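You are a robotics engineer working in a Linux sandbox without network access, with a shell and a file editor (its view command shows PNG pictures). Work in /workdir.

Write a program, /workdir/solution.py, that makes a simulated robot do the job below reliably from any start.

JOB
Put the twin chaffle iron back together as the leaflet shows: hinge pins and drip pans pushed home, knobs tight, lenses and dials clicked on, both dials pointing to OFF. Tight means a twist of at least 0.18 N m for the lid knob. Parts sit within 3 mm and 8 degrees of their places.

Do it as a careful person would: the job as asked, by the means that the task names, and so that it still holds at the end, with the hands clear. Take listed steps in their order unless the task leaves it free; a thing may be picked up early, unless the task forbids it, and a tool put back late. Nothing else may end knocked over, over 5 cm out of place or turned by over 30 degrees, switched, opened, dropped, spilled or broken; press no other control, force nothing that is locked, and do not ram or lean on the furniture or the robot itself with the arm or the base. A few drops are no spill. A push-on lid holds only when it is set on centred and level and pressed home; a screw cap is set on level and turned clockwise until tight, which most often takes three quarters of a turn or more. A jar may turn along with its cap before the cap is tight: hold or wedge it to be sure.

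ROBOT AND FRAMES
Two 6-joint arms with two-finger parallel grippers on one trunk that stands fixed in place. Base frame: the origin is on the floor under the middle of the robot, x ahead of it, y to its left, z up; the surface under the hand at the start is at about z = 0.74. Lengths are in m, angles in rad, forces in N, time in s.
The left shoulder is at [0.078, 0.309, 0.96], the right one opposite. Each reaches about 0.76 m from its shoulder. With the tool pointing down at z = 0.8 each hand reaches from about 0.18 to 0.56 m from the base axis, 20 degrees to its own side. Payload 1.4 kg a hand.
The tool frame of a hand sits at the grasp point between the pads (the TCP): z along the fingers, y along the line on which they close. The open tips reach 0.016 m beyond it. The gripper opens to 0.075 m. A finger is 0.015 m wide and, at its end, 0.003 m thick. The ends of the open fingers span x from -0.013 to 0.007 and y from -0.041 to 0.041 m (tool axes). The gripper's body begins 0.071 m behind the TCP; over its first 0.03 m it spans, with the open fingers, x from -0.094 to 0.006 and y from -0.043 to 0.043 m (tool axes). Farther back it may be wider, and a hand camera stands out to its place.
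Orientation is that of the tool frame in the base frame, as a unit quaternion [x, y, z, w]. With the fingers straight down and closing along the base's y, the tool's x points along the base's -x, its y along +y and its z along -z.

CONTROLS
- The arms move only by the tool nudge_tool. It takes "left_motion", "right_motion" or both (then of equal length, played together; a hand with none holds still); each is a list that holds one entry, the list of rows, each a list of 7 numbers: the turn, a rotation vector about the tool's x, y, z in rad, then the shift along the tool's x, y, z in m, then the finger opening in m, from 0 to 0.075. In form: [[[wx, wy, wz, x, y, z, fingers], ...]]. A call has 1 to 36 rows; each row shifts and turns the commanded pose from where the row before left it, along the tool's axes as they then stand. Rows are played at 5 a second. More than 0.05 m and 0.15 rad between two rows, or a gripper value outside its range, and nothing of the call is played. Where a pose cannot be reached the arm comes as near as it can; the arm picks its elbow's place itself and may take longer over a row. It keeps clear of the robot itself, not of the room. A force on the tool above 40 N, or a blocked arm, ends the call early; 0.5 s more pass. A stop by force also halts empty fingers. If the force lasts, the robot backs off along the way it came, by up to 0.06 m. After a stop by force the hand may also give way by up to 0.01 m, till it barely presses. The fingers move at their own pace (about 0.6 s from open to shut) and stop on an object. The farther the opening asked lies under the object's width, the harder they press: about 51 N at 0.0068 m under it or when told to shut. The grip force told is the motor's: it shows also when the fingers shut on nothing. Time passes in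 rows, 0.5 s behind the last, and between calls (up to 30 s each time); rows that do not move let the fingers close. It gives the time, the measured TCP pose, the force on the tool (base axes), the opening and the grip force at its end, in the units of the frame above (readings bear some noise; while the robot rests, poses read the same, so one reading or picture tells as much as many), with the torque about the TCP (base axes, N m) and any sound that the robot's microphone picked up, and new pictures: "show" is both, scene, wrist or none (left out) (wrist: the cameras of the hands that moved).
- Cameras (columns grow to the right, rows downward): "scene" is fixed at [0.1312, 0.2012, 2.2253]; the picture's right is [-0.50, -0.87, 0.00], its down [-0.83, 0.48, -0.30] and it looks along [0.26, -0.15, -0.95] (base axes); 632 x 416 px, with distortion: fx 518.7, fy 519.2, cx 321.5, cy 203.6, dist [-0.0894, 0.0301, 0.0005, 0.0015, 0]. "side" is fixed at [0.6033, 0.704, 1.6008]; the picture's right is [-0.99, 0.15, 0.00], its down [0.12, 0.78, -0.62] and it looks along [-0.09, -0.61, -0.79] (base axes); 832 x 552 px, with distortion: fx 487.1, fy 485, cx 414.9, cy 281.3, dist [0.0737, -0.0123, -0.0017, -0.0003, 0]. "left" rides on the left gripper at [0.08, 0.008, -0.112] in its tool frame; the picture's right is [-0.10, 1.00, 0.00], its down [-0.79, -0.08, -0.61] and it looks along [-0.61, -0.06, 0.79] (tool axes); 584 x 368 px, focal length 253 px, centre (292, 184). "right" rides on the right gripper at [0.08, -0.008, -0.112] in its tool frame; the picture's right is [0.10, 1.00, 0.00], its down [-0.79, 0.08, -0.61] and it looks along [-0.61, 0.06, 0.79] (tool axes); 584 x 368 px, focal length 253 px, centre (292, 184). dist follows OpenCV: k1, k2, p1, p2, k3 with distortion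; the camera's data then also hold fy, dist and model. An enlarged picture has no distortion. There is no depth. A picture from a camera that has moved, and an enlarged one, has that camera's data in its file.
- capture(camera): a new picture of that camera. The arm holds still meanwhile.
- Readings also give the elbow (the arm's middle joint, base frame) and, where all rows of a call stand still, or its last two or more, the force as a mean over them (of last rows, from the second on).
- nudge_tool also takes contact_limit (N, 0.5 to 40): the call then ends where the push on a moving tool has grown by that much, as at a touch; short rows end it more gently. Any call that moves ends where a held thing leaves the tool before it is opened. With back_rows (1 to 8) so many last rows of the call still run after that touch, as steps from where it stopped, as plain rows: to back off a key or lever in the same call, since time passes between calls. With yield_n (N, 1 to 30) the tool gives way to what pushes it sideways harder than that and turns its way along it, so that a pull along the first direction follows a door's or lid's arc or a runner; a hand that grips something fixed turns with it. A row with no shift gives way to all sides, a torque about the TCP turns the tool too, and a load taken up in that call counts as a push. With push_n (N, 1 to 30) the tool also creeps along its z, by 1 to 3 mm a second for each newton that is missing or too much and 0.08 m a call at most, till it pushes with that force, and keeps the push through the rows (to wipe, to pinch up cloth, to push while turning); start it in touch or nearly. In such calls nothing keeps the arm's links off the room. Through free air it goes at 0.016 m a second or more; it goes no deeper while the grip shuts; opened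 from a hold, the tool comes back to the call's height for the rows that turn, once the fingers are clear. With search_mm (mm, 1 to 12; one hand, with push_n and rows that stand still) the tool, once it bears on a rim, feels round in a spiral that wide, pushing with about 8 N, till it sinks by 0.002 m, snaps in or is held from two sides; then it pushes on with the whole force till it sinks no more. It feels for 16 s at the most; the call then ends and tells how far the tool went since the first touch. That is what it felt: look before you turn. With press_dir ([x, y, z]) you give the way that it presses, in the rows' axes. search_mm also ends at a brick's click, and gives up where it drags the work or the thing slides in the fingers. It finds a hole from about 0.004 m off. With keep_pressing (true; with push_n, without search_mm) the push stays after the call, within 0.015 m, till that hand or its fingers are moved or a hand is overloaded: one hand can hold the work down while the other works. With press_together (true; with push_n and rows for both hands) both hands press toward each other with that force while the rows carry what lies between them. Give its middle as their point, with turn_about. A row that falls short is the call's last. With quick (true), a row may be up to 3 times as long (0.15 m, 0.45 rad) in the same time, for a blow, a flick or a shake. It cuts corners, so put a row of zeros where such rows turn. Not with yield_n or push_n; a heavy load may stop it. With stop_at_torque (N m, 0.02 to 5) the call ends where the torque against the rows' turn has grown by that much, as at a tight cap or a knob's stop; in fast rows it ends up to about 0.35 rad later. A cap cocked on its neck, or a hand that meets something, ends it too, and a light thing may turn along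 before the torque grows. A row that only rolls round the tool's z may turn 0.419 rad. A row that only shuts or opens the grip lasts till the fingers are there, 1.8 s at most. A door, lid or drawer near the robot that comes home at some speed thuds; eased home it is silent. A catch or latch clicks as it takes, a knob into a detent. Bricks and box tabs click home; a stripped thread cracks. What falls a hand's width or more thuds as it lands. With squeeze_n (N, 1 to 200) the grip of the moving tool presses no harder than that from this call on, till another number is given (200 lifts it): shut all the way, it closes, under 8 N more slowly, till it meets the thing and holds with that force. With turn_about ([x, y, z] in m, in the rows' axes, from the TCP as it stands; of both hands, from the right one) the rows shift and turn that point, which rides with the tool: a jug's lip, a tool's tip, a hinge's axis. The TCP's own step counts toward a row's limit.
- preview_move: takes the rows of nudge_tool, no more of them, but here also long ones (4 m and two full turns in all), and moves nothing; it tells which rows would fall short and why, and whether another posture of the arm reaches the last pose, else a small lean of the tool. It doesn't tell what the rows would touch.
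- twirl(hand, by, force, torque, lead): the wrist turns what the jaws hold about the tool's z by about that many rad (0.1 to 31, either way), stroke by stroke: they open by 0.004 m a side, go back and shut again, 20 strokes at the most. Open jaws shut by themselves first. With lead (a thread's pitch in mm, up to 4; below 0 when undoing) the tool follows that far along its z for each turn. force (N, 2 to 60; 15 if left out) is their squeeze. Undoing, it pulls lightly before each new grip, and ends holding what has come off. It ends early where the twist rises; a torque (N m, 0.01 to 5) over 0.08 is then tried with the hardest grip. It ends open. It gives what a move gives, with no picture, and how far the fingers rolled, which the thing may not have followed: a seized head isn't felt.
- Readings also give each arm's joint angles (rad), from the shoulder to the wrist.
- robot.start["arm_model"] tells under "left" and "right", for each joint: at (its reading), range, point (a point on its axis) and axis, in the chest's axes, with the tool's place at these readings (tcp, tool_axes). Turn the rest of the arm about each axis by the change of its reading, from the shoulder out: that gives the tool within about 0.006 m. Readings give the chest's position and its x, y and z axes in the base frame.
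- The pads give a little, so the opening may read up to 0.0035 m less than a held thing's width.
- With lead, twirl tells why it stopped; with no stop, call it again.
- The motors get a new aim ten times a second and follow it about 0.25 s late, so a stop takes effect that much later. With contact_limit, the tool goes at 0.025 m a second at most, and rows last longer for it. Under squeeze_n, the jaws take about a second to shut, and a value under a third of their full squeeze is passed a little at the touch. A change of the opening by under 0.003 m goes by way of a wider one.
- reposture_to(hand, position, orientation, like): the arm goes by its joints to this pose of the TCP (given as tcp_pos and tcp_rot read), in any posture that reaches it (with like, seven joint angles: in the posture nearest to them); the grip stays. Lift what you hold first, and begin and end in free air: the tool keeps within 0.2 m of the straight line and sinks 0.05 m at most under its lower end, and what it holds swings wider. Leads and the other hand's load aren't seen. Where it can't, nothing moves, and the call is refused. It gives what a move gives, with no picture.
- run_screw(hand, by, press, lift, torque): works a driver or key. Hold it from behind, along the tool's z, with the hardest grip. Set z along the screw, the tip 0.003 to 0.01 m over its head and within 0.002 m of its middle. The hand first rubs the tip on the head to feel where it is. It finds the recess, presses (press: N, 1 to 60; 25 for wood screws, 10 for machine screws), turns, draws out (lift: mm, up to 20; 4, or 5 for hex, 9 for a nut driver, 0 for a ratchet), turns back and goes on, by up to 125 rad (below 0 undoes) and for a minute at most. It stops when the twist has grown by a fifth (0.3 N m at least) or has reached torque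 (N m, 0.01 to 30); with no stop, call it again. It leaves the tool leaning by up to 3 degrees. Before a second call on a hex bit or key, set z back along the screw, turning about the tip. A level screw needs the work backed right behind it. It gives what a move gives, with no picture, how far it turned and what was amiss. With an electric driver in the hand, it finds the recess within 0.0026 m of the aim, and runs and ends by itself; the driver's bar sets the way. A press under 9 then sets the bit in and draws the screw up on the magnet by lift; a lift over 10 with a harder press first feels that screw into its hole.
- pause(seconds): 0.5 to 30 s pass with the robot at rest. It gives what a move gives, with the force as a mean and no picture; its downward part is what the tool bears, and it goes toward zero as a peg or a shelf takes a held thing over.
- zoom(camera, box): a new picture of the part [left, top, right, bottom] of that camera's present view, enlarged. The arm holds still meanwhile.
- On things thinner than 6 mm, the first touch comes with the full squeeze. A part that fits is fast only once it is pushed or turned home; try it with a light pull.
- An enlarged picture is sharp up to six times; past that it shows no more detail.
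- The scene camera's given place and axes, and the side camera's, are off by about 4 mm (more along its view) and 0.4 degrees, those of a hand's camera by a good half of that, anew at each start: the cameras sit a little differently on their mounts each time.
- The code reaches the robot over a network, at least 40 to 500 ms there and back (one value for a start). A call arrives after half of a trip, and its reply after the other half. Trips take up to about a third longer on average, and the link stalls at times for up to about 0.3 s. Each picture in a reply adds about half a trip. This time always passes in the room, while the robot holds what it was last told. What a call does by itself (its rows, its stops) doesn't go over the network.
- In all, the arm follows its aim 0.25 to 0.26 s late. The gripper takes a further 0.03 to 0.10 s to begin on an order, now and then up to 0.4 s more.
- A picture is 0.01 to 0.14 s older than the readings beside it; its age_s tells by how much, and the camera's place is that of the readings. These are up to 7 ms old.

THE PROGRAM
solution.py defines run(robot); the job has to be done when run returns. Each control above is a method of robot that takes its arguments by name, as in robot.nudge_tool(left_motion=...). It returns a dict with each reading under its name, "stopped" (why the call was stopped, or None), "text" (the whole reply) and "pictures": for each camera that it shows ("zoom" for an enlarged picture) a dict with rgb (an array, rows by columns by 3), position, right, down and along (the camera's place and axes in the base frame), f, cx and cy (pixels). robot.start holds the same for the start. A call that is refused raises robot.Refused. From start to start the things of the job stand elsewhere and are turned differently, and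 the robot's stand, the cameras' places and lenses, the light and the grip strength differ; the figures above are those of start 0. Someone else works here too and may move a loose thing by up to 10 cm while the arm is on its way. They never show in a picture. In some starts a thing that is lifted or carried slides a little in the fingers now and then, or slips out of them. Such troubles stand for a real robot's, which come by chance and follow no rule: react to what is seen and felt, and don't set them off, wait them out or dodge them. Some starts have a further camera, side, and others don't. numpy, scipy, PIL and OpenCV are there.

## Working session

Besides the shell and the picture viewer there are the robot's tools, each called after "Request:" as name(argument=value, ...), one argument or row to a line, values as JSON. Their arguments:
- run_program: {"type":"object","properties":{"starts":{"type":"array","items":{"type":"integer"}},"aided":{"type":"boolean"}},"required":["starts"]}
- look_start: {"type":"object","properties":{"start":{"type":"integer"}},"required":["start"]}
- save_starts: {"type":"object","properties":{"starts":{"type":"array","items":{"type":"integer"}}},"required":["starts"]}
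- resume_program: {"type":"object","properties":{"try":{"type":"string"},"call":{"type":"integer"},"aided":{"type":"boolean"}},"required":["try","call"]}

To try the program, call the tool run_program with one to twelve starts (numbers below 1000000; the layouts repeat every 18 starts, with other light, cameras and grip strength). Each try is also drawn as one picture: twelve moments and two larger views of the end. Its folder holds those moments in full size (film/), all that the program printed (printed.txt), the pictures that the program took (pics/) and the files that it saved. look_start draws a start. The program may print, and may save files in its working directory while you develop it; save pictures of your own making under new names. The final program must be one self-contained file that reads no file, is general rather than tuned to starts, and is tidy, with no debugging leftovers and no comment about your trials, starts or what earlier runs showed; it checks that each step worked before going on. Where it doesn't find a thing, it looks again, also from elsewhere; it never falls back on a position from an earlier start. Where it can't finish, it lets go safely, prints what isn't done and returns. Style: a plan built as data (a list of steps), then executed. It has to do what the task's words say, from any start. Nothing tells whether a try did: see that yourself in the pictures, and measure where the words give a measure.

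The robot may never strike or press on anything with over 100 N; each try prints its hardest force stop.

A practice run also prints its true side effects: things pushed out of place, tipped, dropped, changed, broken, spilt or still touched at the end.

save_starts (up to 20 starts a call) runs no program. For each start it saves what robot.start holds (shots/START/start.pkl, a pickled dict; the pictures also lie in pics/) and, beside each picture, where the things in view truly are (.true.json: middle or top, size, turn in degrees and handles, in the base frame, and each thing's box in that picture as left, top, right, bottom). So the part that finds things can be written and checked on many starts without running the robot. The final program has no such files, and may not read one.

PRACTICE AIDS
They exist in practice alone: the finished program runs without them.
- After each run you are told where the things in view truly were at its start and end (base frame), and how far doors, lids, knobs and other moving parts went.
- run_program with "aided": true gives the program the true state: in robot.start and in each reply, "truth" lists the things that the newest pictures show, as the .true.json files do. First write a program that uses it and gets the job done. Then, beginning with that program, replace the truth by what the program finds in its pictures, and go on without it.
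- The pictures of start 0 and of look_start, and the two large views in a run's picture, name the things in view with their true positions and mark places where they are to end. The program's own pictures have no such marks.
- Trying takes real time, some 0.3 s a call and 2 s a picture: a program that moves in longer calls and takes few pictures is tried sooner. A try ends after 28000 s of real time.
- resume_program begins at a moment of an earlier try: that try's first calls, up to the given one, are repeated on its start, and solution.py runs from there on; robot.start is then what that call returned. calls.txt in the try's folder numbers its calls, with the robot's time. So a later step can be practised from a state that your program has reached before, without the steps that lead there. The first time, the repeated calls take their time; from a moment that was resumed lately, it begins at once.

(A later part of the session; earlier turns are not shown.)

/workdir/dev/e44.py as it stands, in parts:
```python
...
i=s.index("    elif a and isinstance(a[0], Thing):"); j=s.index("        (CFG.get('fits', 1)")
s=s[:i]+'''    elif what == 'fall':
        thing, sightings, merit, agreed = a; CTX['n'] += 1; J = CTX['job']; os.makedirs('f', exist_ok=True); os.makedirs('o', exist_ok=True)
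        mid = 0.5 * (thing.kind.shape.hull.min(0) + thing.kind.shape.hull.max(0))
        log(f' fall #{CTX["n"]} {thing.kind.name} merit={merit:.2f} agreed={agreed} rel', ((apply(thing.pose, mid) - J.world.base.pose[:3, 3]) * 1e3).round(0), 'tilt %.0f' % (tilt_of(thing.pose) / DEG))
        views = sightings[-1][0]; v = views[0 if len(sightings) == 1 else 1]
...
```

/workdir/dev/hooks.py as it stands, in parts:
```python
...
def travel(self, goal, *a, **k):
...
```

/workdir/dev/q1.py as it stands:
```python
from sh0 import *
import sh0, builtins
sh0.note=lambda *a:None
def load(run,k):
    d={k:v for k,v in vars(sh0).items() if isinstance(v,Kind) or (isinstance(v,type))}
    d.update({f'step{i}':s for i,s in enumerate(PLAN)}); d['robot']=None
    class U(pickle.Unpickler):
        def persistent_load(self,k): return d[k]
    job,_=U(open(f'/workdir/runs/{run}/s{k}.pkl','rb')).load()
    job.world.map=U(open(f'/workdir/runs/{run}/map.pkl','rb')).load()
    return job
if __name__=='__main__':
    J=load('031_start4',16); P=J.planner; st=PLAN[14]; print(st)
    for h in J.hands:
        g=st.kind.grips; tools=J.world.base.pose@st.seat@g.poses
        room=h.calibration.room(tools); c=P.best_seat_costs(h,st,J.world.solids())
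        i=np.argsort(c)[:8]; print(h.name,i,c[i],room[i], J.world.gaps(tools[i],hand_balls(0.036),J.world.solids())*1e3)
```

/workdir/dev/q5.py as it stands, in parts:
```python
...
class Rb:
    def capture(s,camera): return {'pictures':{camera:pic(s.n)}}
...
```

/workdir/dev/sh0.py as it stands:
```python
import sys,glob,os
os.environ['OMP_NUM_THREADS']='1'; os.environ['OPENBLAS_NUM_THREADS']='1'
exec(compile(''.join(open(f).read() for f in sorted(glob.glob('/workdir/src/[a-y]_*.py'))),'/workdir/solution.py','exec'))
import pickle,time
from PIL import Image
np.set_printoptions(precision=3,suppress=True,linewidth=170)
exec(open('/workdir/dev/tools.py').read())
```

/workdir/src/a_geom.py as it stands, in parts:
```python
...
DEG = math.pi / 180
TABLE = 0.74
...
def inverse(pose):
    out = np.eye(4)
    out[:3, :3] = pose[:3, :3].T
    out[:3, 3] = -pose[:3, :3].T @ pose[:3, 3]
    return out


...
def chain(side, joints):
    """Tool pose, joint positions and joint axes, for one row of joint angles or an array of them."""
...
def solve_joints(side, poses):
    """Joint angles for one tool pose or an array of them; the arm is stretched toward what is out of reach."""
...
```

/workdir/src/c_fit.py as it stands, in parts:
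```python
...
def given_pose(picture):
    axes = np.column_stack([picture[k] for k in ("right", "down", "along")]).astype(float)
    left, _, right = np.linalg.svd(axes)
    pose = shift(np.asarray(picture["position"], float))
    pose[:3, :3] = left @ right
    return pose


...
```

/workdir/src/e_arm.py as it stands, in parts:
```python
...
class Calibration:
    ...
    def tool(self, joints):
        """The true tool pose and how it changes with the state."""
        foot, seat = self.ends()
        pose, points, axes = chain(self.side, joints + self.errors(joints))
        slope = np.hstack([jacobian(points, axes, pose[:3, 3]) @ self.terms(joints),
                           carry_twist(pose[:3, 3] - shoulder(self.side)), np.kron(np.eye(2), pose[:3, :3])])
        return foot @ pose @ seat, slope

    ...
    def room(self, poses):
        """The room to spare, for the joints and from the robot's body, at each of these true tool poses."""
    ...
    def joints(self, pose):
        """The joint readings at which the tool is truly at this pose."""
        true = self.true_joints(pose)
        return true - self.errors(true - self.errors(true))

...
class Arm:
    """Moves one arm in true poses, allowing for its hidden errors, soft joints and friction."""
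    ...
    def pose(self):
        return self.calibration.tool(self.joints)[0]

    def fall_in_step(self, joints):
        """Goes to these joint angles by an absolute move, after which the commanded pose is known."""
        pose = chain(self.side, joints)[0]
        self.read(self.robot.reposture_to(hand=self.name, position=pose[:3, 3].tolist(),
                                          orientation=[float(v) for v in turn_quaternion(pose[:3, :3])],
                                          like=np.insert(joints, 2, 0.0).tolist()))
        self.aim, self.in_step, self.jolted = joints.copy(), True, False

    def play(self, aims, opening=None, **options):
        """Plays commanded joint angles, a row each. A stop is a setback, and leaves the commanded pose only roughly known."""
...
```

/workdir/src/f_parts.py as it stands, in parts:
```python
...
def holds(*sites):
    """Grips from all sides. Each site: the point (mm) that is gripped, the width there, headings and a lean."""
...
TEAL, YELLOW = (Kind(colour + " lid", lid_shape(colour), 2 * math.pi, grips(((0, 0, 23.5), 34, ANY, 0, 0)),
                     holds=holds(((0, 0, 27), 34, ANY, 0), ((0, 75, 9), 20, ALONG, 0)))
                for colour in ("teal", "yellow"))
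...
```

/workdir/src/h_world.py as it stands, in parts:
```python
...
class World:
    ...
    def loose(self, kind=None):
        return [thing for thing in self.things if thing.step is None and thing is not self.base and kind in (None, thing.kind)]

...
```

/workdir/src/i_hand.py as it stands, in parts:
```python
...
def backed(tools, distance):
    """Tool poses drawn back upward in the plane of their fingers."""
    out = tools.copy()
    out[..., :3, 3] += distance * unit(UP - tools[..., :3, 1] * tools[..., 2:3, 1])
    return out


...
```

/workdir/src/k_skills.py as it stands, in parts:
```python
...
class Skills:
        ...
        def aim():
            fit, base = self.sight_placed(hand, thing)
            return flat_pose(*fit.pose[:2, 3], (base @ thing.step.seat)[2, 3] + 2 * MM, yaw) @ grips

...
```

```bash
cd /workdir && cat > dev/q7.py <<'EOF'
from q1 import *
import json
for run,side in (('034_start30','right'),('034_start28','right'),('034_start27','right'),('034_start29','left'),('034_start33','left'),('034_start31','left')):
    J=load(run,1); h=[h for h in J.hands if h.name==side][0]
    for f in sorted(glob.glob(f'/workdir/runs/{run}/pics/*_{side}.json')):
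        d=json.load(open(f)); tool=given_pose(d)@inverse(h.mount)
        q=solve_joints(h.side,tool); _,pts,_=chain(h.side,q)
        if pts[3:5,2].min()<0.89: print(run,f[-14:-11],'tcp',(tool[:3,3]-[0,0,TABLE])*1e3//1,'tool tilt %.0f'%(np.arccos(-tool[2,2])/DEG),'q',q.round(1),'z elbow,j4,j5',((pts[2:5,2]-TABLE)*1e3).round(0),'j4',pts[3,:2].round(2))
EOF
cd dev; python3 q7.py
```

```text
034_start30 067 tcp [ 411. -229.  129.] tool tilt 83 q [ 0.7  1.1  1.7  1.4  2.9 -0.7] z elbow,j4,j5 [348. 147. 105.] j4 [ 0.37 -0.04]
034_start30 128 tcp [ 414. -225.  129.] tool tilt 83 q [ 0.7  1.1  1.6  1.4  2.9 -0.6] z elbow,j4,j5 [344. 146. 105.] j4 [ 0.38 -0.04]
034_start28 109 tcp [ 277. -105.   40.] tool tilt 39 q [ 0.3  0.5  2.7 -0.3  0.9  1.8] z elbow,j4,j5 [456. 213. 141.] j4 [ 0.26 -0.25]
034_start28 115 tcp [ 276. -104.   23.] tool tilt 40 q [ 0.3  0.6  2.6 -0.3  0.9  1.8] z elbow,j4,j5 [444. 196. 124.] j4 [ 0.26 -0.25]
034_start28 177 tcp [ 281. -243.   47.] tool tilt 44 q [ 0.3  1.   1.6  1.3  1.6 -0. ] z elbow,j4,j5 [362. 190. 137.] j4 [ 0.47 -0.17]
034_start28 230 tcp [ 345. -186.   26.] tool tilt 38 q [ 0.7  1.   1.6  1.   2.1 -0.5] z elbow,j4,j5 [370. 196. 130.] j4 [ 0.38 -0.03]
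034_start27 065 tcp [ 385. -192.   39.] tool tilt 45 q [ 0.7  1.   1.5  1.1  2.2 -0.9] z elbow,j4,j5 [361. 192. 127.] j4 [ 0.39 -0.02]
034_start27 112 tcp [ 385. -193.   43.] tool tilt 47 q [ 0.7  1.   1.5  1.1  2.2 -0.9] z elbow,j4,j5 [356. 189. 125.] j4 [ 0.39 -0.02]
034_start27 170 tcp [ 385. -198.   43.] tool tilt 45 q [ 0.7  1.   1.6  1.1  2.2 -0.9] z elbow,j4,j5 [366. 195. 129.] j4 [ 0.39 -0.03]
034_start27 224 tcp [ 386. -196.   14.] tool tilt 58 q [ 0.1  0.6  2.7 -1.2  1.1 -0.3] z elbow,j4,j5 [436. 184. 140.] j4 [ 0.24 -0.28]
034_start27 230 tcp [ 383. -183.   39.] tool tilt 46 q [ 0.7  1.   1.5  1.1  2.2 -0.9] z elbow,j4,j5 [359. 190. 125.] j4 [ 0.38 -0.01]
034_start27 280 tcp [ 386. -215.    4.] tool tilt 54 q [ 0.1  0.6  2.7 -1.1  1.3 -0.2] z elbow,j4,j5 [437. 185. 139.] j4 [ 0.24 -0.28]
034_start27 286 tcp [ 363. -192.   41.] tool tilt 45 q [ 0.7  1.   1.6  1.1  2.2 -0.9] z elbow,j4,j5 [369. 193. 128.] j4 [ 0.37 -0.02]
034_start27 331 tcp [ 364. -209.   36.] tool tilt 35 q [-0.1  0.8  1.8  0.9  1.1  1. ] z elbow,j4,j5 [397. 218. 149.] j4 [ 0.45 -0.33]
034_start27 337 tcp [ 365. -207.   17.] tool tilt 36 q [-0.1  0.9  1.7  0.9  1.1  1. ] z elbow,j4,j5 [383. 195. 127.] j4 [ 0.46 -0.33]
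034_start27 393 tcp [ 359. -197.    4.] tool tilt 51 q [ 0.4  0.6  2.8 -1.2  1.6  0. ] z elbow,j4,j5 [441. 189. 143.] j4 [ 0.21 -0.25]
034_start27 398 tcp [ 384. -192.   38.] tool tilt 44 q [ 0.7  1.   1.6  1.1  2.2 -0.9] z elbow,j4,j5 [364. 192. 127.] j4 [ 0.39 -0.02]
034_start27 517 tcp [ 430. -352.   41.] tool tilt 42 q [-0.5  1.2  1.2  1.3  1.   0.8] z elbow,j4,j5 [325. 199. 134.] j4 [ 0.49 -0.51]
034_start27 558 tcp [ 429. -351.   39.] tool tilt 38 q [-0.4  1.1  1.2  1.3  1.1  0.8] z elbow,j4,j5 [328. 208. 143.] j4 [ 0.5 -0.5]
034_start27 564 tcp [ 428. -350.   18.] tool tilt 40 q [-0.4  1.2  1.1  1.3  1.1  0.8] z elbow,j4,j5 [312. 183. 118.] j4 [ 0.5 -0.5]
034_start29 /06 tcp [359. 307.  50.] tool tilt 46 q [ 0.4  0.9  1.8  1.   2.2 -0.8] z elbow,j4,j5 [390. 198. 134.] j4 [0.41 0.14]
034_start29 /11 tcp [359. 307.  49.] tool tilt 46 q [ 0.4  0.9  1.8  1.   2.2 -0.8] z elbow,j4,j5 [390. 197. 132.] j4 [0.41 0.14]
034_start29 /16 tcp [353. 310.  53.] tool tilt 47 q [ 0.5  0.5  2.5  0.1  2.4 -1.6] z elbow,j4,j5 [446. 209. 135.] j4 [0.28 0.18]
034_start29 /22 tcp [397. 358.  53.] tool tilt 46 q [ 0.2  0.9  1.7  0.9  2.3 -1. ] z elbow,j4,j5 [387. 206. 137.] j4 [0.45 0.2 ]
034_start29 /26 tcp [396. 351.  49.] tool tilt 47 q [ 0.3  0.9  1.7  0.9  2.3 -1. ] z elbow,j4,j5 [381. 198. 130.] j4 [0.45 0.19]
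034_start29 /27 tcp [395. 352.  34.] tool tilt 47 q [ 0.3  1.   1.7  0.9  2.3 -1. ] z elbow,j4,j5 [373. 184. 116.] j4 [0.45 0.19]
034_start33 /06 tcp [408. 452.  76.] tool tilt 59 q [-0.9  0.8  2.   0.3  0.5  1.6] z elbow,j4,j5 [411. 199. 125.] j4 [0.28 0.56]
```

```bash
cd /workdir && ls runs/034_start28/film; python3 - <<'EOF'
import cv2,numpy as np
a=cv2.imread('runs/034_start30/film/05_112s.png'); print(a.shape)
h,w=a.shape[:2]
a=cv2.resize(a[int(h*.45):h,int(w*.35):int(w*.85)],None,fx=2.6,fy=2.6,interpolation=cv2.INTER_CUBIC)
b=cv2.imread('start0/pics/000_side.png'); b=cv2.resize(b,None,fx=a.shape[0]/b.shape[0],fy=a.shape[0]/b.shape[0])
cv2.imwrite('/tmp/a.png',np.hstack([a,b[:a.shape[0]]]))
EOF
```

```text
00_0s.png
01_37s.png
02_69s.png
03_108s.png
04_142s.png
05_179s.png
06_276s.png
07_326s.png
08_412s.png
09_547s.png
10_621s.png
11_631s.png
(400, 640, 3)
```

View /tmp/a.png

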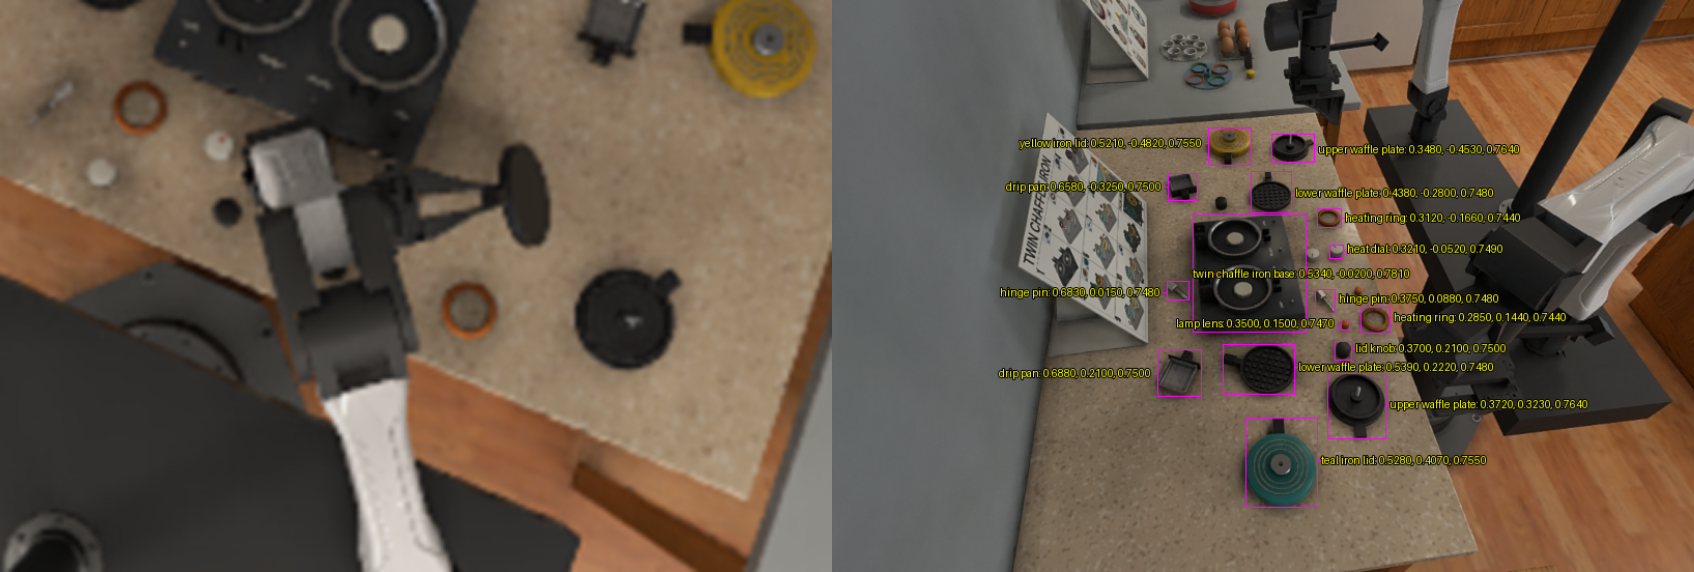

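```bash
cd /workdir && sed -n 30,50p runs/034_start31/calls.txt | tr '\n' ';'; grep -h "stopped in row" runs/034_start31/log.txt | cut -c150-420; ls runs/034_start31/pics | grep png | sed -n 25,40p | tr '\n' ' '; python3 - <<'EOF'
import cv2,numpy as np,glob
fs=sorted(glob.glob('runs/034_start31/pics/*left.png'))[6:10]
ims=[cv2.resize(cv2.imread(f),(438,276)) for f in fs]; print(fs)
r2=[cv2.resize(cv2.imread(f),(876,276)) for f in ('runs/034_start33/o/007.jpg','runs/034_start34/o/002.jpg')]
cv2.imwrite('/tmp/a.png',np.vstack([np.hstack(ims),np.hstack(r2)]))
EOF
```

```text
30 65.7 s capture;31 72.0 s nudge_tool;32 72.1 s capture;33 77.5 s nudge_tool;34 77.6 s capture;35 83.5 s nudge_tool;36 83.5 s capture;37 93.4 s nudge_tool;38 95.5 s nudge_tool;39 103.6 s nudge_tool;40 108.6 s nudge_tool;41 108.7 s capture;42 109.2 s zoom;43 111.1 s nudge_tool;44 113.8 s nudge_tool;45 114.8 s nudge_tool;46 117.5 s nudge_tool;47 125.5 s nudge_tool;48 129.9 s nudge_tool;49 130.7 s reposture_to;50 130.8 s zoom;ce on the tool passed its limit at 40 N (the readings are from after the stop); the commanded pose is now the measured one
e stop); the commanded pose is now the measured one t=111 call=43
the force on the tool passed its limit at 40 N (the readings are from after the stop); the commanded pose is now the measured one
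he stop); the commanded pose is now the measured one t=114 call=44
044_right.png 047_right.png 054_left.png 055_zoom.png 066_zoom.png 067_zoom.png 068_scene.png 069_zoom.png 070_zoom.png 071_zoom.png 072_zoom.png 073_zoom.png 074_zoom.png 075_zoom.png 076_zoom.png 077_zoom.png ['runs/034_start31/pics/054_left.png', 'runs/034_start31/pics/082_left.png']Traceback (most recent call last):
  File "<stdin>", line 5, in <module>
    return _nx.concatenate(arrs, 0, dtype=dtype, casting=casting)
           ~~~~~~~~~~~~~~~^^^^^^^^^^^^^^^^^^^^^^^^^^^^^^^^^^^^^^^
ValueError: all the input array dimensions except for the concatenation axis must match exactly, but along dimension 1, the array at index 0 has size 876 and the array at index 1 has size 1752
```

View /tmp/a.png

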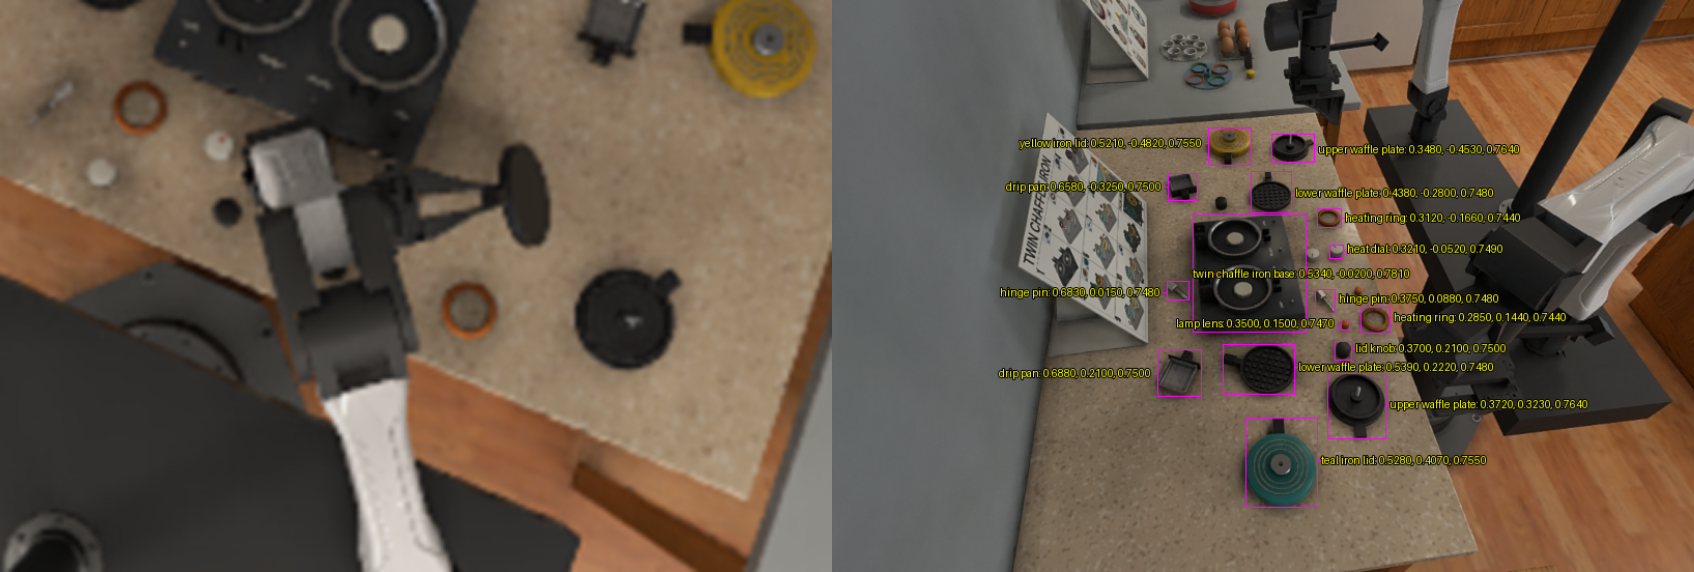

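```bash
cd /workdir && python3 - <<'EOF'
import cv2,numpy as np,glob
ims=[cv2.resize(cv2.imread(f),(438,276)) for f in ['runs/034_start31/pics/054_left.png','runs/034_start31/pics/055_zoom.png']+sorted(glob.glob('runs/034_start31/film/*'))[5:7]]
print(sorted(glob.glob('runs/034_start31/film/*')))
r2=[cv2.resize(cv2.imread(f),(876,276)) for f in ('runs/034_start33/o/007.jpg','runs/034_start34/o/002.jpg')]
cv2.imwrite('/tmp/a.png',np.vstack([np.hstack(ims),np.hstack(r2)]))
EOF
cat runs/034_start31/pics/054_left.json
```

```text
['runs/034_start31/film/00_0s.png', 'runs/034_start31/film/01_20s.png', 'runs/034_start31/film/02_37s.png', 'runs/034_start31/film/03_51s.png', 'runs/034_start31/film/04_72s.png', 'runs/034_start31/film/05_84s.png', 'runs/034_start31/film/06_109s.png', 'runs/034_start31/film/07_126s.png', 'runs/034_start31/film/08_171s.png', 'runs/034_start31/film/09_208s.png', 'runs/034_start31/film/10_220s.png', 'runs/034_start31/film/11_220s.png']
{"position": [0.6366, 0.3489, 0.867], "right": [-0.9031, -0.3638, -0.2283], "down": [-0.3218, 0.221, 0.9206], "along": [-0.2845, 0.9049, -0.3165], "f": 253.0, "cx": 292.0, "cy": 184.0, "age_s": 0.08}
```

View /tmp/a.png

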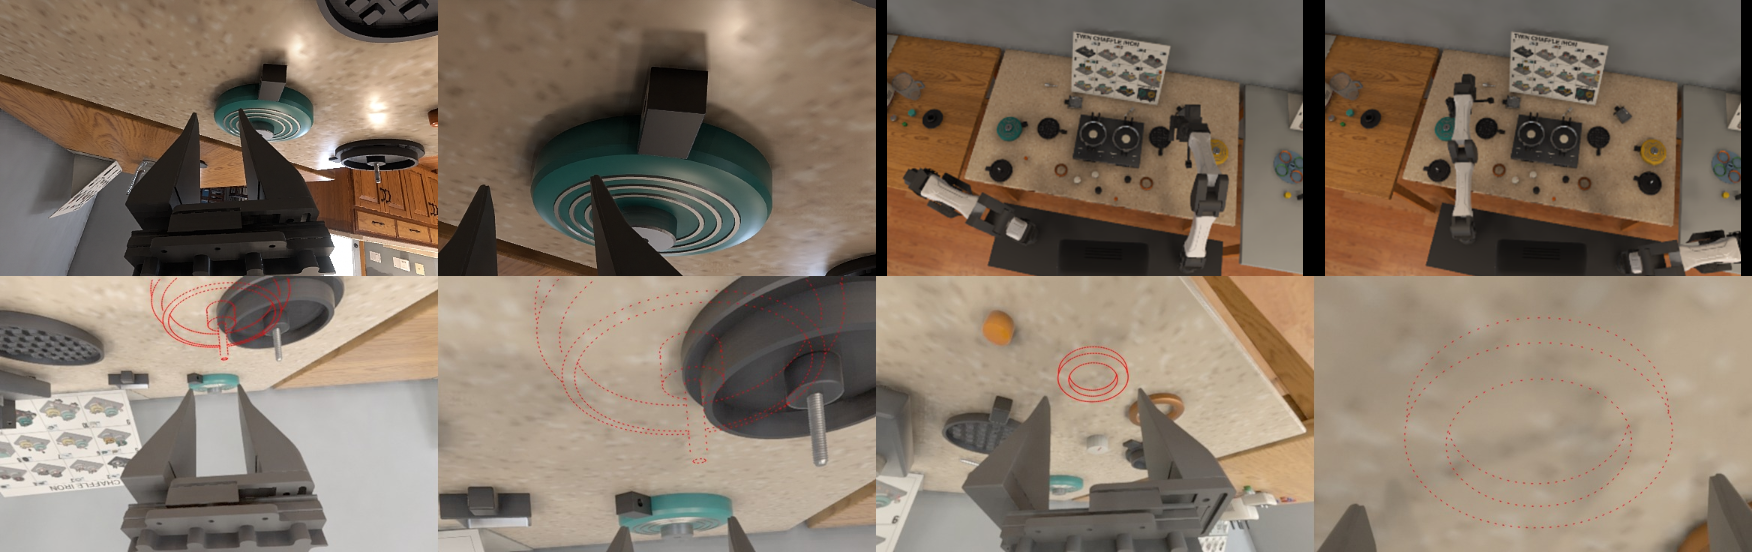

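```bash
cd /workdir/dev && cat > q8.py <<'EOF'
from q1 import *
import json
J=load('034_start31',1); h=J.hands[0]
d=json.load(open('/workdir/runs/034_start31/pics/054_left.json')); tool=given_pose(d)@inverse(h.mount)
print(tool, solve_joints(1,tool))
t=J.world.loose(TEAL)[0]; g=backed(t.pose@TEAL.holds.poses[5414],0.06); print(g,h.calibration.joints(g), h.calibration.room(g[None]))
g2=backed(t.pose@TEAL.holds.poses[5414],0.022); print(h.calibration.joints(g2))
h.follow=lambda poses,**k:[print(h.calibration.joints(p).round(2),p[:3,3].round(3), h.calibration.room(p[None]).round(2)) for p in poses[::5]]
h.joints=solve_joints(1,h.rest); h.travel(g,0.032)
EOF
python3 q8.py; grep -n "REACH\|TEXT" ../runs/034_start31/log.txt | head
```

```text
[[ 0.515 -0.857 -0.025  0.601]
 [-0.691 -0.432  0.58   0.469]
 [-0.508 -0.281 -0.814  0.819]
 [ 0.     0.     0.     1.   ]] [-0.194  1.283  0.468  1.284  2.182  1.892]
[[ 0.377 -0.888 -0.264  0.552]
 [-0.727 -0.46   0.509  0.441]
 [-0.574  0.    -0.819  0.82 ]
 [ 0.     0.     0.     1.   ]] [-0.204  1.251  0.495  1.51   2.188  1.888] [-0.019]
[-0.205  1.265  0.619  1.373  2.188  1.888]
[-1.3  -0.03  1.78  1.4   1.57  0.  ] [0.139 0.48  0.998] [0.09]
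[-1.29 -0.02  1.76  1.4   1.58  0.02] [0.142 0.482 0.998] [0.09]
[-1.23  0.05  1.7   1.4   1.61  0.11] [0.157 0.494 0.998] [0.09]
[-1.13  0.17  1.58  1.41  1.66  0.29] [0.189 0.514 0.994] [0.08]
[-1.    0.33  1.42  1.43  1.74  0.52] [0.239 0.533 0.984] [0.06]
[-0.84  0.51  1.23  1.44  1.83  0.8 ] [0.305 0.544 0.962] [0.05]
[-0.67  0.71  1.04  1.46  1.93  1.09] [0.378 0.54  0.932] [0.03]
[-0.51  0.9   0.85  1.48  2.02  1.37] [0.446 0.519 0.896] [0.01]
[-0.37  1.06  0.69  1.49  2.09  1.6 ] [0.498 0.49  0.863] [-0.]
[-0.27  1.18  0.57  1.5   2.15  1.78] [0.533 0.461 0.837] [-0.01]
[-0.21  1.24  0.51  1.51  2.18  1.87] [0.55  0.444 0.823] [-0.02]
[-0.2   1.25  0.49  1.51  2.19  1.89] [0.552 0.441 0.82 ] [-0.02]
```

```bash
cd /workdir && cat > solution.py <<'EOF'
def run(robot):
    print(robot.start['text'])
    print(robot.pause(seconds=0.5)['text'])
    robot.capture(camera='scene')
    try: robot.capture(camera='side')
    except Exception as e: print(e)
EOF
```

```text
(no output)
```

Request:
resume_program(
  try="034_start31",
  call=40,
)

```text
start 31: the program ran to its end; ended at 109 s after 3 calls; force stops 0; side effects: none; picture: runs/035_start31/film.png
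truly, at the start (base frame, m): twin chaffle iron base middle [0.527, 0.068, 0.781], turned -89.0 degrees; heating ring middle [0.361, 0.255, 0.744], turned 178.0 degrees; lower waffle plate middle [0.544, 0.337, 0.748], turned -5.0 degrees; upper waffle plate middle [0.312, 0.531, 0.764], turned 2.0 degrees; teal iron lid middle [0.518, 0.522, 0.755], turned -153.0 degrees; hinge pin middle [0.767, 0.393, 0.748], turned -89.0 degrees; drip pan middle [0.693, 0.268, 0.75], turned -177.0 degrees; heating ring middle [0.366, -0.124, 0.744], turned 177.0 degrees; lower waffle plate middle [0.571, -0.162, 0.748], turned -84.0 degrees; upper waffle plate middle [0.417, -0.397, 0.764], turned -11.0 degrees; yellow iron lid middle [0.561, -0.399, 0.755], turned -2.0 degrees; hinge pin middle [0.688, -0.001, 0.748], turned 140.0 degrees; drip pan middle [0.724, -0.256, 0.75], turned 136.0 degrees; lid knob middle [0.369, -0.041, 0.75], turned 69.0 degrees; heat dial middle [0.328, 0.174, 0.749], turned -158.0 degrees; lamp lens middle [0.386, 0.423, 0.747], turned -170.0 degrees
truly, at the end (base frame, m): twin chaffle iron base middle [0.527, 0.068, 0.781], turned -89.0 degrees; heating ring middle [0.361, 0.255, 0.744], turned 178.0 degrees; lower waffle plate middle [0.544, 0.337, 0.748], turned -5.0 degrees; upper waffle plate middle [0.312, 0.531, 0.764], turned 2.0 degrees; teal iron lid middle [0.518, 0.522, 0.755], turned -153.0 degrees; hinge pin middle [0.767, 0.393, 0.748], turned -89.0 degrees; drip pan middle [0.693, 0.268, 0.75], turned -177.0 degrees; heating ring middle [0.366, -0.124, 0.744], turned 177.0 degrees; lower waffle plate middle [0.571, -0.162, 0.748], turned -84.0 degrees; upper waffle plate middle [0.417, -0.397, 0.764], turned -11.0 degrees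; yellow iron lid middle [0.561, -0.399, 0.755], turned -2.0 degrees; hinge pin middle [0.688, -0.001, 0.748], turned 140.0 degrees; drip pan middle [0.724, -0.256, 0.75], turned 136.0 degrees; lid knob middle [0.369, -0.041, 0.75], turned 69.0 degrees; heat dial middle [0.328, 0.174, 0.749], turned -158.0 degrees; lamp lens middle [0.386, 0.423, 0.747], turned -170.0 degrees
time: 108.0
left_tcp_pos: [0.5975, 0.4716, 0.8114]
left_tcp_rot: [0.83, -0.467, -0.166, -0.257]
left_wrist_force: [-14.6, -1.0, -4.7]
left_mean force: [-14.75, -0.56, -4.48]
left_moment: [0.17, -0.96, -0.02]
left_width: 0.0317
left_gripper_force: 0.0
left_joint angles: [-0.199, 1.274, 0.0, 0.513, 1.257, 2.185, 1.887]
left_elbow: [0.3291, 0.3561, 1.0354]
right_tcp_pos: [0.1235, -0.4868, 0.9993]
right_tcp_rot: [0.59, 0.807, -0.001, -0.018]
right_wrist_force: [0.4, -1.9, 1.0]
right_mean force: [0.77, -1.31, 0.39]
right_moment: [-0.02, 0.01, -0.02]
right_width: 0.0752
right_gripper_force: 0.0
right_joint angles: [-1.232, -0.089, 0.0, 1.84, 1.421, 1.592, 0.031]
right_elbow: [0.0586, -0.2988, 1.2245]
left joints allow a turn about the tool's z of: [0.0, 0.0]
chest position: [-0.0001, -0.0001, 0.96]
chest axes: [[1.0, 0.0, 0.0], [0.0, 1.0, 0.0], [0.0, 0.0, 1.0]]
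time: 109.1
left_tcp_pos: [0.5975, 0.4716, 0.8113]
left_tcp_rot: [0.83, -0.467, -0.166, -0.257]
left_wrist_force: [-14.3, -1.2, -4.3]
left_mean force: [-14.32, -0.32, -4.39]
left_moment: [0.16, -0.95, -0.02]
left_width: 0.0317
left_gripper_force: 0.1
left_joint angles: [-0.199, 1.274, 0.0, 0.513, 1.257, 2.185, 1.887]
left_elbow: [0.3291, 0.3561, 1.0354]
right_tcp_pos: [0.1235, -0.4867, 0.9993]
right_tcp_rot: [0.59, 0.807, -0.001, -0.018]
right_wrist_force: [1.0, -1.2, 1.6]
right_mean force: [1.27, -1.17, 0.25]
right_moment: [-0.02, 0.01, 0.01]
right_width: 0.0752
right_gripper_force: 0.1
right_joint angles: [-1.232, -0.089, 0.0, 1.84, 1.421, 1.592, 0.031]
right_elbow: [0.0586, -0.2988, 1.2245]
chest position: [-0.0001, -0.0001, 0.96]
chest axes: [[1.0, 0.0, 0.0], [0.0, 1.0, 0.0], [0.0, 0.0, 1.0]]
```

```bash
cd /workdir && ls runs/035_start31/pics; python3 - <<'EOF'
import cv2,numpy as np,glob
fs=sorted(glob.glob('runs/035_start31/pics/*s*.png')); print(fs)
ims=[cv2.imread(f) for f in fs[-2:]]
ims=[cv2.resize(i,None,fx=600/i.shape[0],fy=600/i.shape[0],interpolation=cv2.INTER_CUBIC) for i in ims]
cv2.imwrite('/tmp/a.png',np.hstack([i[:600] for i in ims]))
EOF
```

```text
058_scene.json
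058_scene.png
059_side.json
059_side.png
['runs/035_start31/pics/058_scene.png', 'runs/035_start31/pics/059_side.png']
```

View /tmp/a.png

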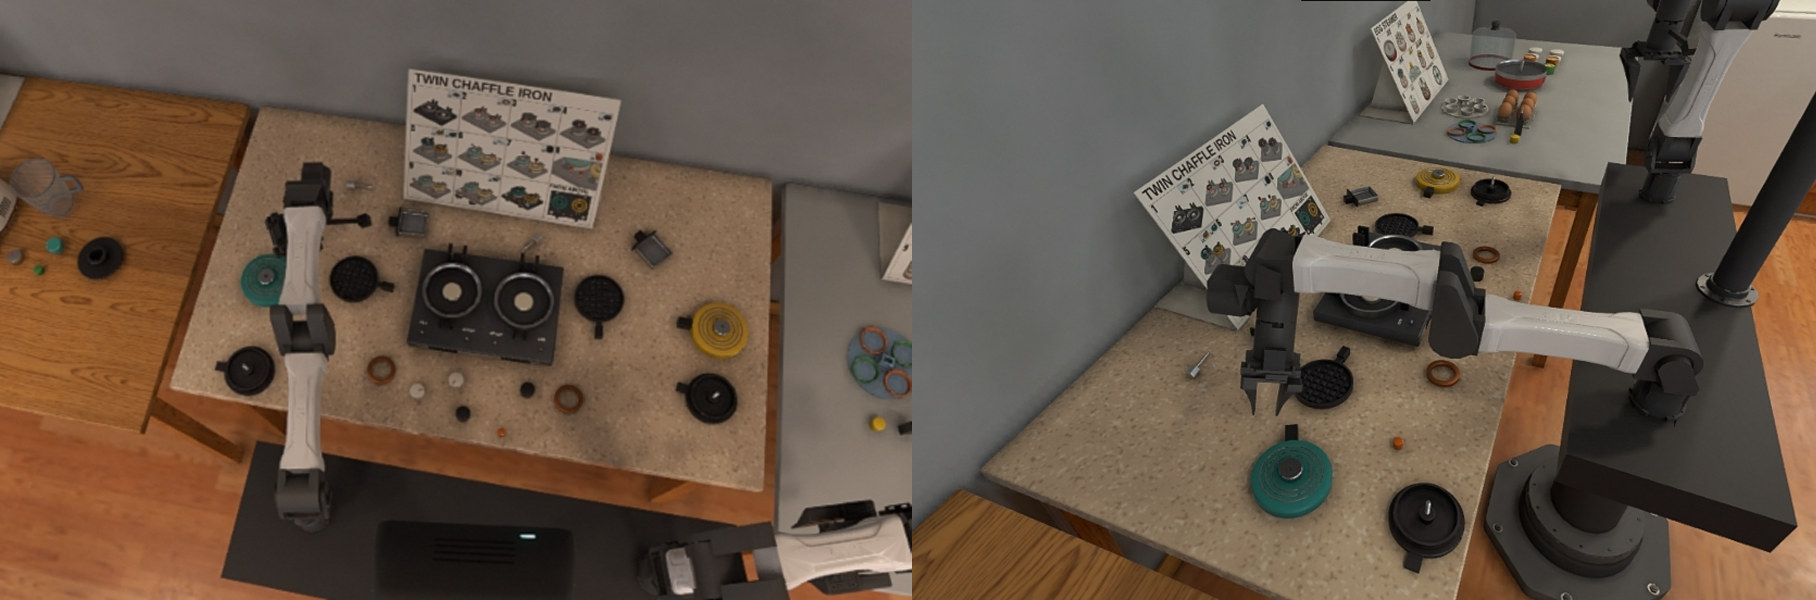

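```bash
cd /workdir && cat > solution.py <<'EOF'
import numpy as np
def run(robot):
    print('\n'.join(l for l in robot.start['text'].split('\n') if not l.startswith(('right','chest'))))
    print(robot.preview_move(left_motion=[[[0,0,0,0,0,0.001,0.03]]])['text'][:600])
EOF
```

```text
(no output)
```

Request:
resume_program(
  try="034_start31",
  call=39,
)

```text
start 31: the program ran to its end; ended at 103 s after 1 calls; force stops 0; side effects: none; picture: runs/036_start31/film.png
truly, at the start (base frame, m): twin chaffle iron base middle [0.527, 0.068, 0.781], turned -89.0 degrees; heating ring middle [0.361, 0.255, 0.744], turned 178.0 degrees; lower waffle plate middle [0.544, 0.337, 0.748], turned -5.0 degrees; upper waffle plate middle [0.312, 0.531, 0.764], turned 2.0 degrees; teal iron lid middle [0.518, 0.522, 0.755], turned -153.0 degrees; hinge pin middle [0.767, 0.393, 0.748], turned -89.0 degrees; drip pan middle [0.693, 0.268, 0.75], turned -177.0 degrees; heating ring middle [0.366, -0.124, 0.744], turned 177.0 degrees; lower waffle plate middle [0.571, -0.162, 0.748], turned -84.0 degrees; upper waffle plate middle [0.417, -0.397, 0.764], turned -11.0 degrees; yellow iron lid middle [0.561, -0.399, 0.755], turned -2.0 degrees; hinge pin middle [0.688, -0.001, 0.748], turned 140.0 degrees; drip pan middle [0.724, -0.256, 0.75], turned 136.0 degrees; lid knob middle [0.369, -0.041, 0.75], turned 69.0 degrees; heat dial middle [0.328, 0.174, 0.749], turned -158.0 degrees; lamp lens middle [0.386, 0.423, 0.747], turned -170.0 degrees
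truly, at the end (base frame, m): twin chaffle iron base middle [0.527, 0.068, 0.781], turned -89.0 degrees; heating ring middle [0.361, 0.255, 0.744], turned 178.0 degrees; lower waffle plate middle [0.544, 0.337, 0.748], turned -5.0 degrees; upper waffle plate middle [0.312, 0.531, 0.764], turned 2.0 degrees; teal iron lid middle [0.518, 0.522, 0.755], turned -153.0 degrees; hinge pin middle [0.767, 0.393, 0.748], turned -89.0 degrees; drip pan middle [0.693, 0.268, 0.75], turned -177.0 degrees; heating ring middle [0.366, -0.124, 0.744], turned 177.0 degrees; lower waffle plate middle [0.571, -0.162, 0.748], turned -84.0 degrees; upper waffle plate middle [0.417, -0.397, 0.764], turned -11.0 degrees; yellow iron lid middle [0.561, -0.399, 0.755], turned -2.0 degrees; hinge pin middle [0.688, -0.001, 0.748], turned 140.0 degrees; drip pan middle [0.724, -0.256, 0.75], turned 136.0 degrees; lid knob middle [0.369, -0.041, 0.75], turned 69.0 degrees; heat dial middle [0.328, 0.174, 0.749], turned -158.0 degrees; lamp lens middle [0.386, 0.423, 0.747], turned -170.0 degrees
time: 103.1
left_tcp_pos: [0.4319, 0.5654, 0.9049]
left_tcp_rot: [0.777, -0.591, -0.206, -0.069]
left_wrist_force: [-3.6, -1.9, -1.3]
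left_moment: [0.01, -0.1, -0.04]
left_width: 0.0317
left_gripper_force: 0.0
left_joint angles: [-0.55, 0.869, 0.0, 0.874, 1.421, 2.009, 1.297]
left_elbow: [0.2489, 0.417, 1.1298]
left joints allow a turn about the tool's z of: [0.349, -0.698]
every row is in reach
```

```bash
cd /workdir && cat src/a_geom.py src/e_arm.py > solution.py && cat >> solution.py <<'EOF'

def run(robot):
    np.set_printoptions(precision=3, suppress=True)
    print(robot.preview_move(left_motion=[[[0,0,0,0,0,0.0,0.03]]])['text'][:600])
    a = Arm(robot, 'left')
    def show(tag): print(tag, 'aim', a.aim, 'q', a.joints, a.reply['left_wrist_force'], a.reply['left_moment'], [l for l in a.reply['text'].split('\n') if not l.startswith(('left_', 'right', 'time', 'chest'))])
    q = a.joints.copy(); q[1] -= 0.1; q[2] += 0.05
    a.fall_in_step(q); show('sync')
    for j, d in ((3, -0.1), (3, 0.1), (3, 0.1), (3, 0.1), (5, -0.5), (5, -0.5), (4, -0.3), (4, -0.3)):
        q = q.copy(); q[j] += d
        try: a.play([q, q, q])
        except Setback as e: print(e); a.fall_in_step(a.joints)
        show(f'j{j}')
EOF
```

```text
(no output)
```

Request:
resume_program(
  try="034_start31",
  call=40,
)

```text
start 31: the program ran to its end; ended at 120 s after 10 calls; force stops 0; side effects: none; picture: runs/037_start31/film.png
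truly, at the start (base frame, m): twin chaffle iron base middle [0.527, 0.068, 0.781], turned -89.0 degrees; heating ring middle [0.361, 0.255, 0.744], turned 178.0 degrees; lower waffle plate middle [0.544, 0.337, 0.748], turned -5.0 degrees; upper waffle plate middle [0.312, 0.531, 0.764], turned 2.0 degrees; teal iron lid middle [0.518, 0.522, 0.755], turned -153.0 degrees; hinge pin middle [0.767, 0.393, 0.748], turned -89.0 degrees; drip pan middle [0.693, 0.268, 0.75], turned -177.0 degrees; heating ring middle [0.366, -0.124, 0.744], turned 177.0 degrees; lower waffle plate middle [0.571, -0.162, 0.748], turned -84.0 degrees; upper waffle plate middle [0.417, -0.397, 0.764], turned -11.0 degrees; yellow iron lid middle [0.561, -0.399, 0.755], turned -2.0 degrees; hinge pin middle [0.688, -0.001, 0.748], turned 140.0 degrees; drip pan middle [0.724, -0.256, 0.75], turned 136.0 degrees; lid knob middle [0.369, -0.041, 0.75], turned 69.0 degrees; heat dial middle [0.328, 0.174, 0.749], turned -158.0 degrees; lamp lens middle [0.386, 0.423, 0.747], turned -170.0 degrees
truly, at the end (base frame, m): twin chaffle iron base middle [0.527, 0.068, 0.781], turned -89.0 degrees; heating ring middle [0.361, 0.255, 0.744], turned 178.0 degrees; lower waffle plate middle [0.544, 0.337, 0.748], turned -5.0 degrees; upper waffle plate middle [0.312, 0.531, 0.764], turned 2.0 degrees; teal iron lid middle [0.518, 0.522, 0.755], turned -153.0 degrees; hinge pin middle [0.767, 0.393, 0.748], turned -89.0 degrees; drip pan middle [0.693, 0.268, 0.75], turned -177.0 degrees; heating ring middle [0.366, -0.124, 0.744], turned 177.0 degrees; lower waffle plate middle [0.571, -0.162, 0.748], turned -84.0 degrees; upper waffle plate middle [0.417, -0.397, 0.764], turned -11.0 degrees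; yellow iron lid middle [0.561, -0.399, 0.755], turned -2.0 degrees; hinge pin middle [0.688, -0.001, 0.748], turned 140.0 degrees; drip pan middle [0.724, -0.256, 0.75], turned 136.0 degrees; lid knob middle [0.369, -0.041, 0.75], turned 69.0 degrees; heat dial middle [0.328, 0.174, 0.749], turned -158.0 degrees; lamp lens middle [0.386, 0.423, 0.747], turned -170.0 degrees
every row is in reach
sync aim [-0.199  1.174  0.563  1.257  2.186  1.887] q [-0.202  1.194  0.546  1.26   2.183  1.883] [5.2, 1.1, 0.9] [-0.01, 0.05, 0.01] []
j3 aim [-0.199  1.174  0.563  1.157  2.186  1.887] q [-0.2    1.19   0.555  1.161  2.184  1.886] [6.0, 1.6, 0.5] [-0.01, 0.02, -0.02] ["left joints allow a turn about the tool's z of: [0.175, -0.175]"]
j3 aim [-0.199  1.174  0.563  1.257  2.186  1.887] q [-0.2    1.178  0.577  1.25   2.184  1.886] [-2.6, -1.0, -1.0] [0.02, 0.03, 0.01] ["left joints allow a turn about the tool's z of: [0.175, -0.175]"]
j3 aim [-0.199  1.174  0.563  1.357  2.186  1.887] q [-0.2    1.181  0.541  1.312  2.185  1.884] [2.9, 0.2, 0.0] [0.01, -0.18, -0.02] ["left joints allow a turn about the tool's z of: [0.0, -0.175]"]
j3 aim [-0.199  1.174  0.563  1.457  2.186  1.887] q [-0.201  1.178  0.562  1.316  2.185  1.885] [-4.4, 0.4, -1.7] [0.13, -0.53, 0.01] ["left joints allow a turn about the tool's z of: [0.175, -0.175]"]
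j5 aim [-0.199  1.174  0.563  1.457  2.186  1.387] q [-0.201  1.173  0.574  1.321  2.186  1.392] [-2.8, 0.1, -1.6] [0.1, -0.5, 0.01] ["left joints allow a turn about the tool's z of: [0.175, -0.524]"]
j5 aim [-0.199  1.174  0.563  1.457  2.186  0.887] q [-0.201  1.175  0.585  1.335  2.186  0.894] [2.8, 0.6, -0.7] [0.07, -0.4, -0.01] ["left joints allow a turn about the tool's z of: [0.349, -1.047]"]
j4 aim [-0.199  1.174  0.563  1.457  1.886  0.887] q [-0.2    1.165  0.562  1.321  1.89   0.891] [-3.3, -0.2, -1.4] [0.12, -0.49, 0.0] ["left joints allow a turn about the tool's z of: [0.175, -1.047]"]
j4 aim [-0.199  1.174  0.563  1.457  1.586  0.887] q [-0.201  1.175  0.567  1.332  1.59   0.887] [2.8, 0.8, 0.2] [0.11, -0.39, 0.03] ["left joints allow a turn about the tool's z of: [0.175, -1.047]"]
```

```bash
cd /workdir && cat src/a_geom.py src/e_arm.py > solution.py && cat >> solution.py <<'EOF'

def run(robot):
    np.set_printoptions(precision=3, suppress=True)
    for name in ('left', 'right'):
        a = Arm(robot, name)
        def show(tag): print(name, tag, 'aim', a.aim[:4], 'q', a.joints[:4], np.round(a.reply[name + '_wrist_force']), a.reply[name + '_moment'], 'z %.2f' % a.reply[name + '_tcp_pos'][2])
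        a.fall_in_step(np.array([-0.6, 0.3, 1.2, 1.2, 1.57, 0]))
        for q2, q3 in ((0.3, 1.2), (0.3, 0.8), (0.3, 0.5), (0.7, 0.5), (1.0, 0.5), (1.17, 0.5), (1.0, 0.8), (0.7, 1.2)):
            q = np.array([-0.6, q2, q3, 1.5, 1.57, 0])
            try: a.play([q - (0, 0, 0, 0.3, 0, 0), q, q, q])
            except Setback as e: print(e); a.fall_in_step(a.joints)
            show('')
EOF
```

```text
(no output)
```

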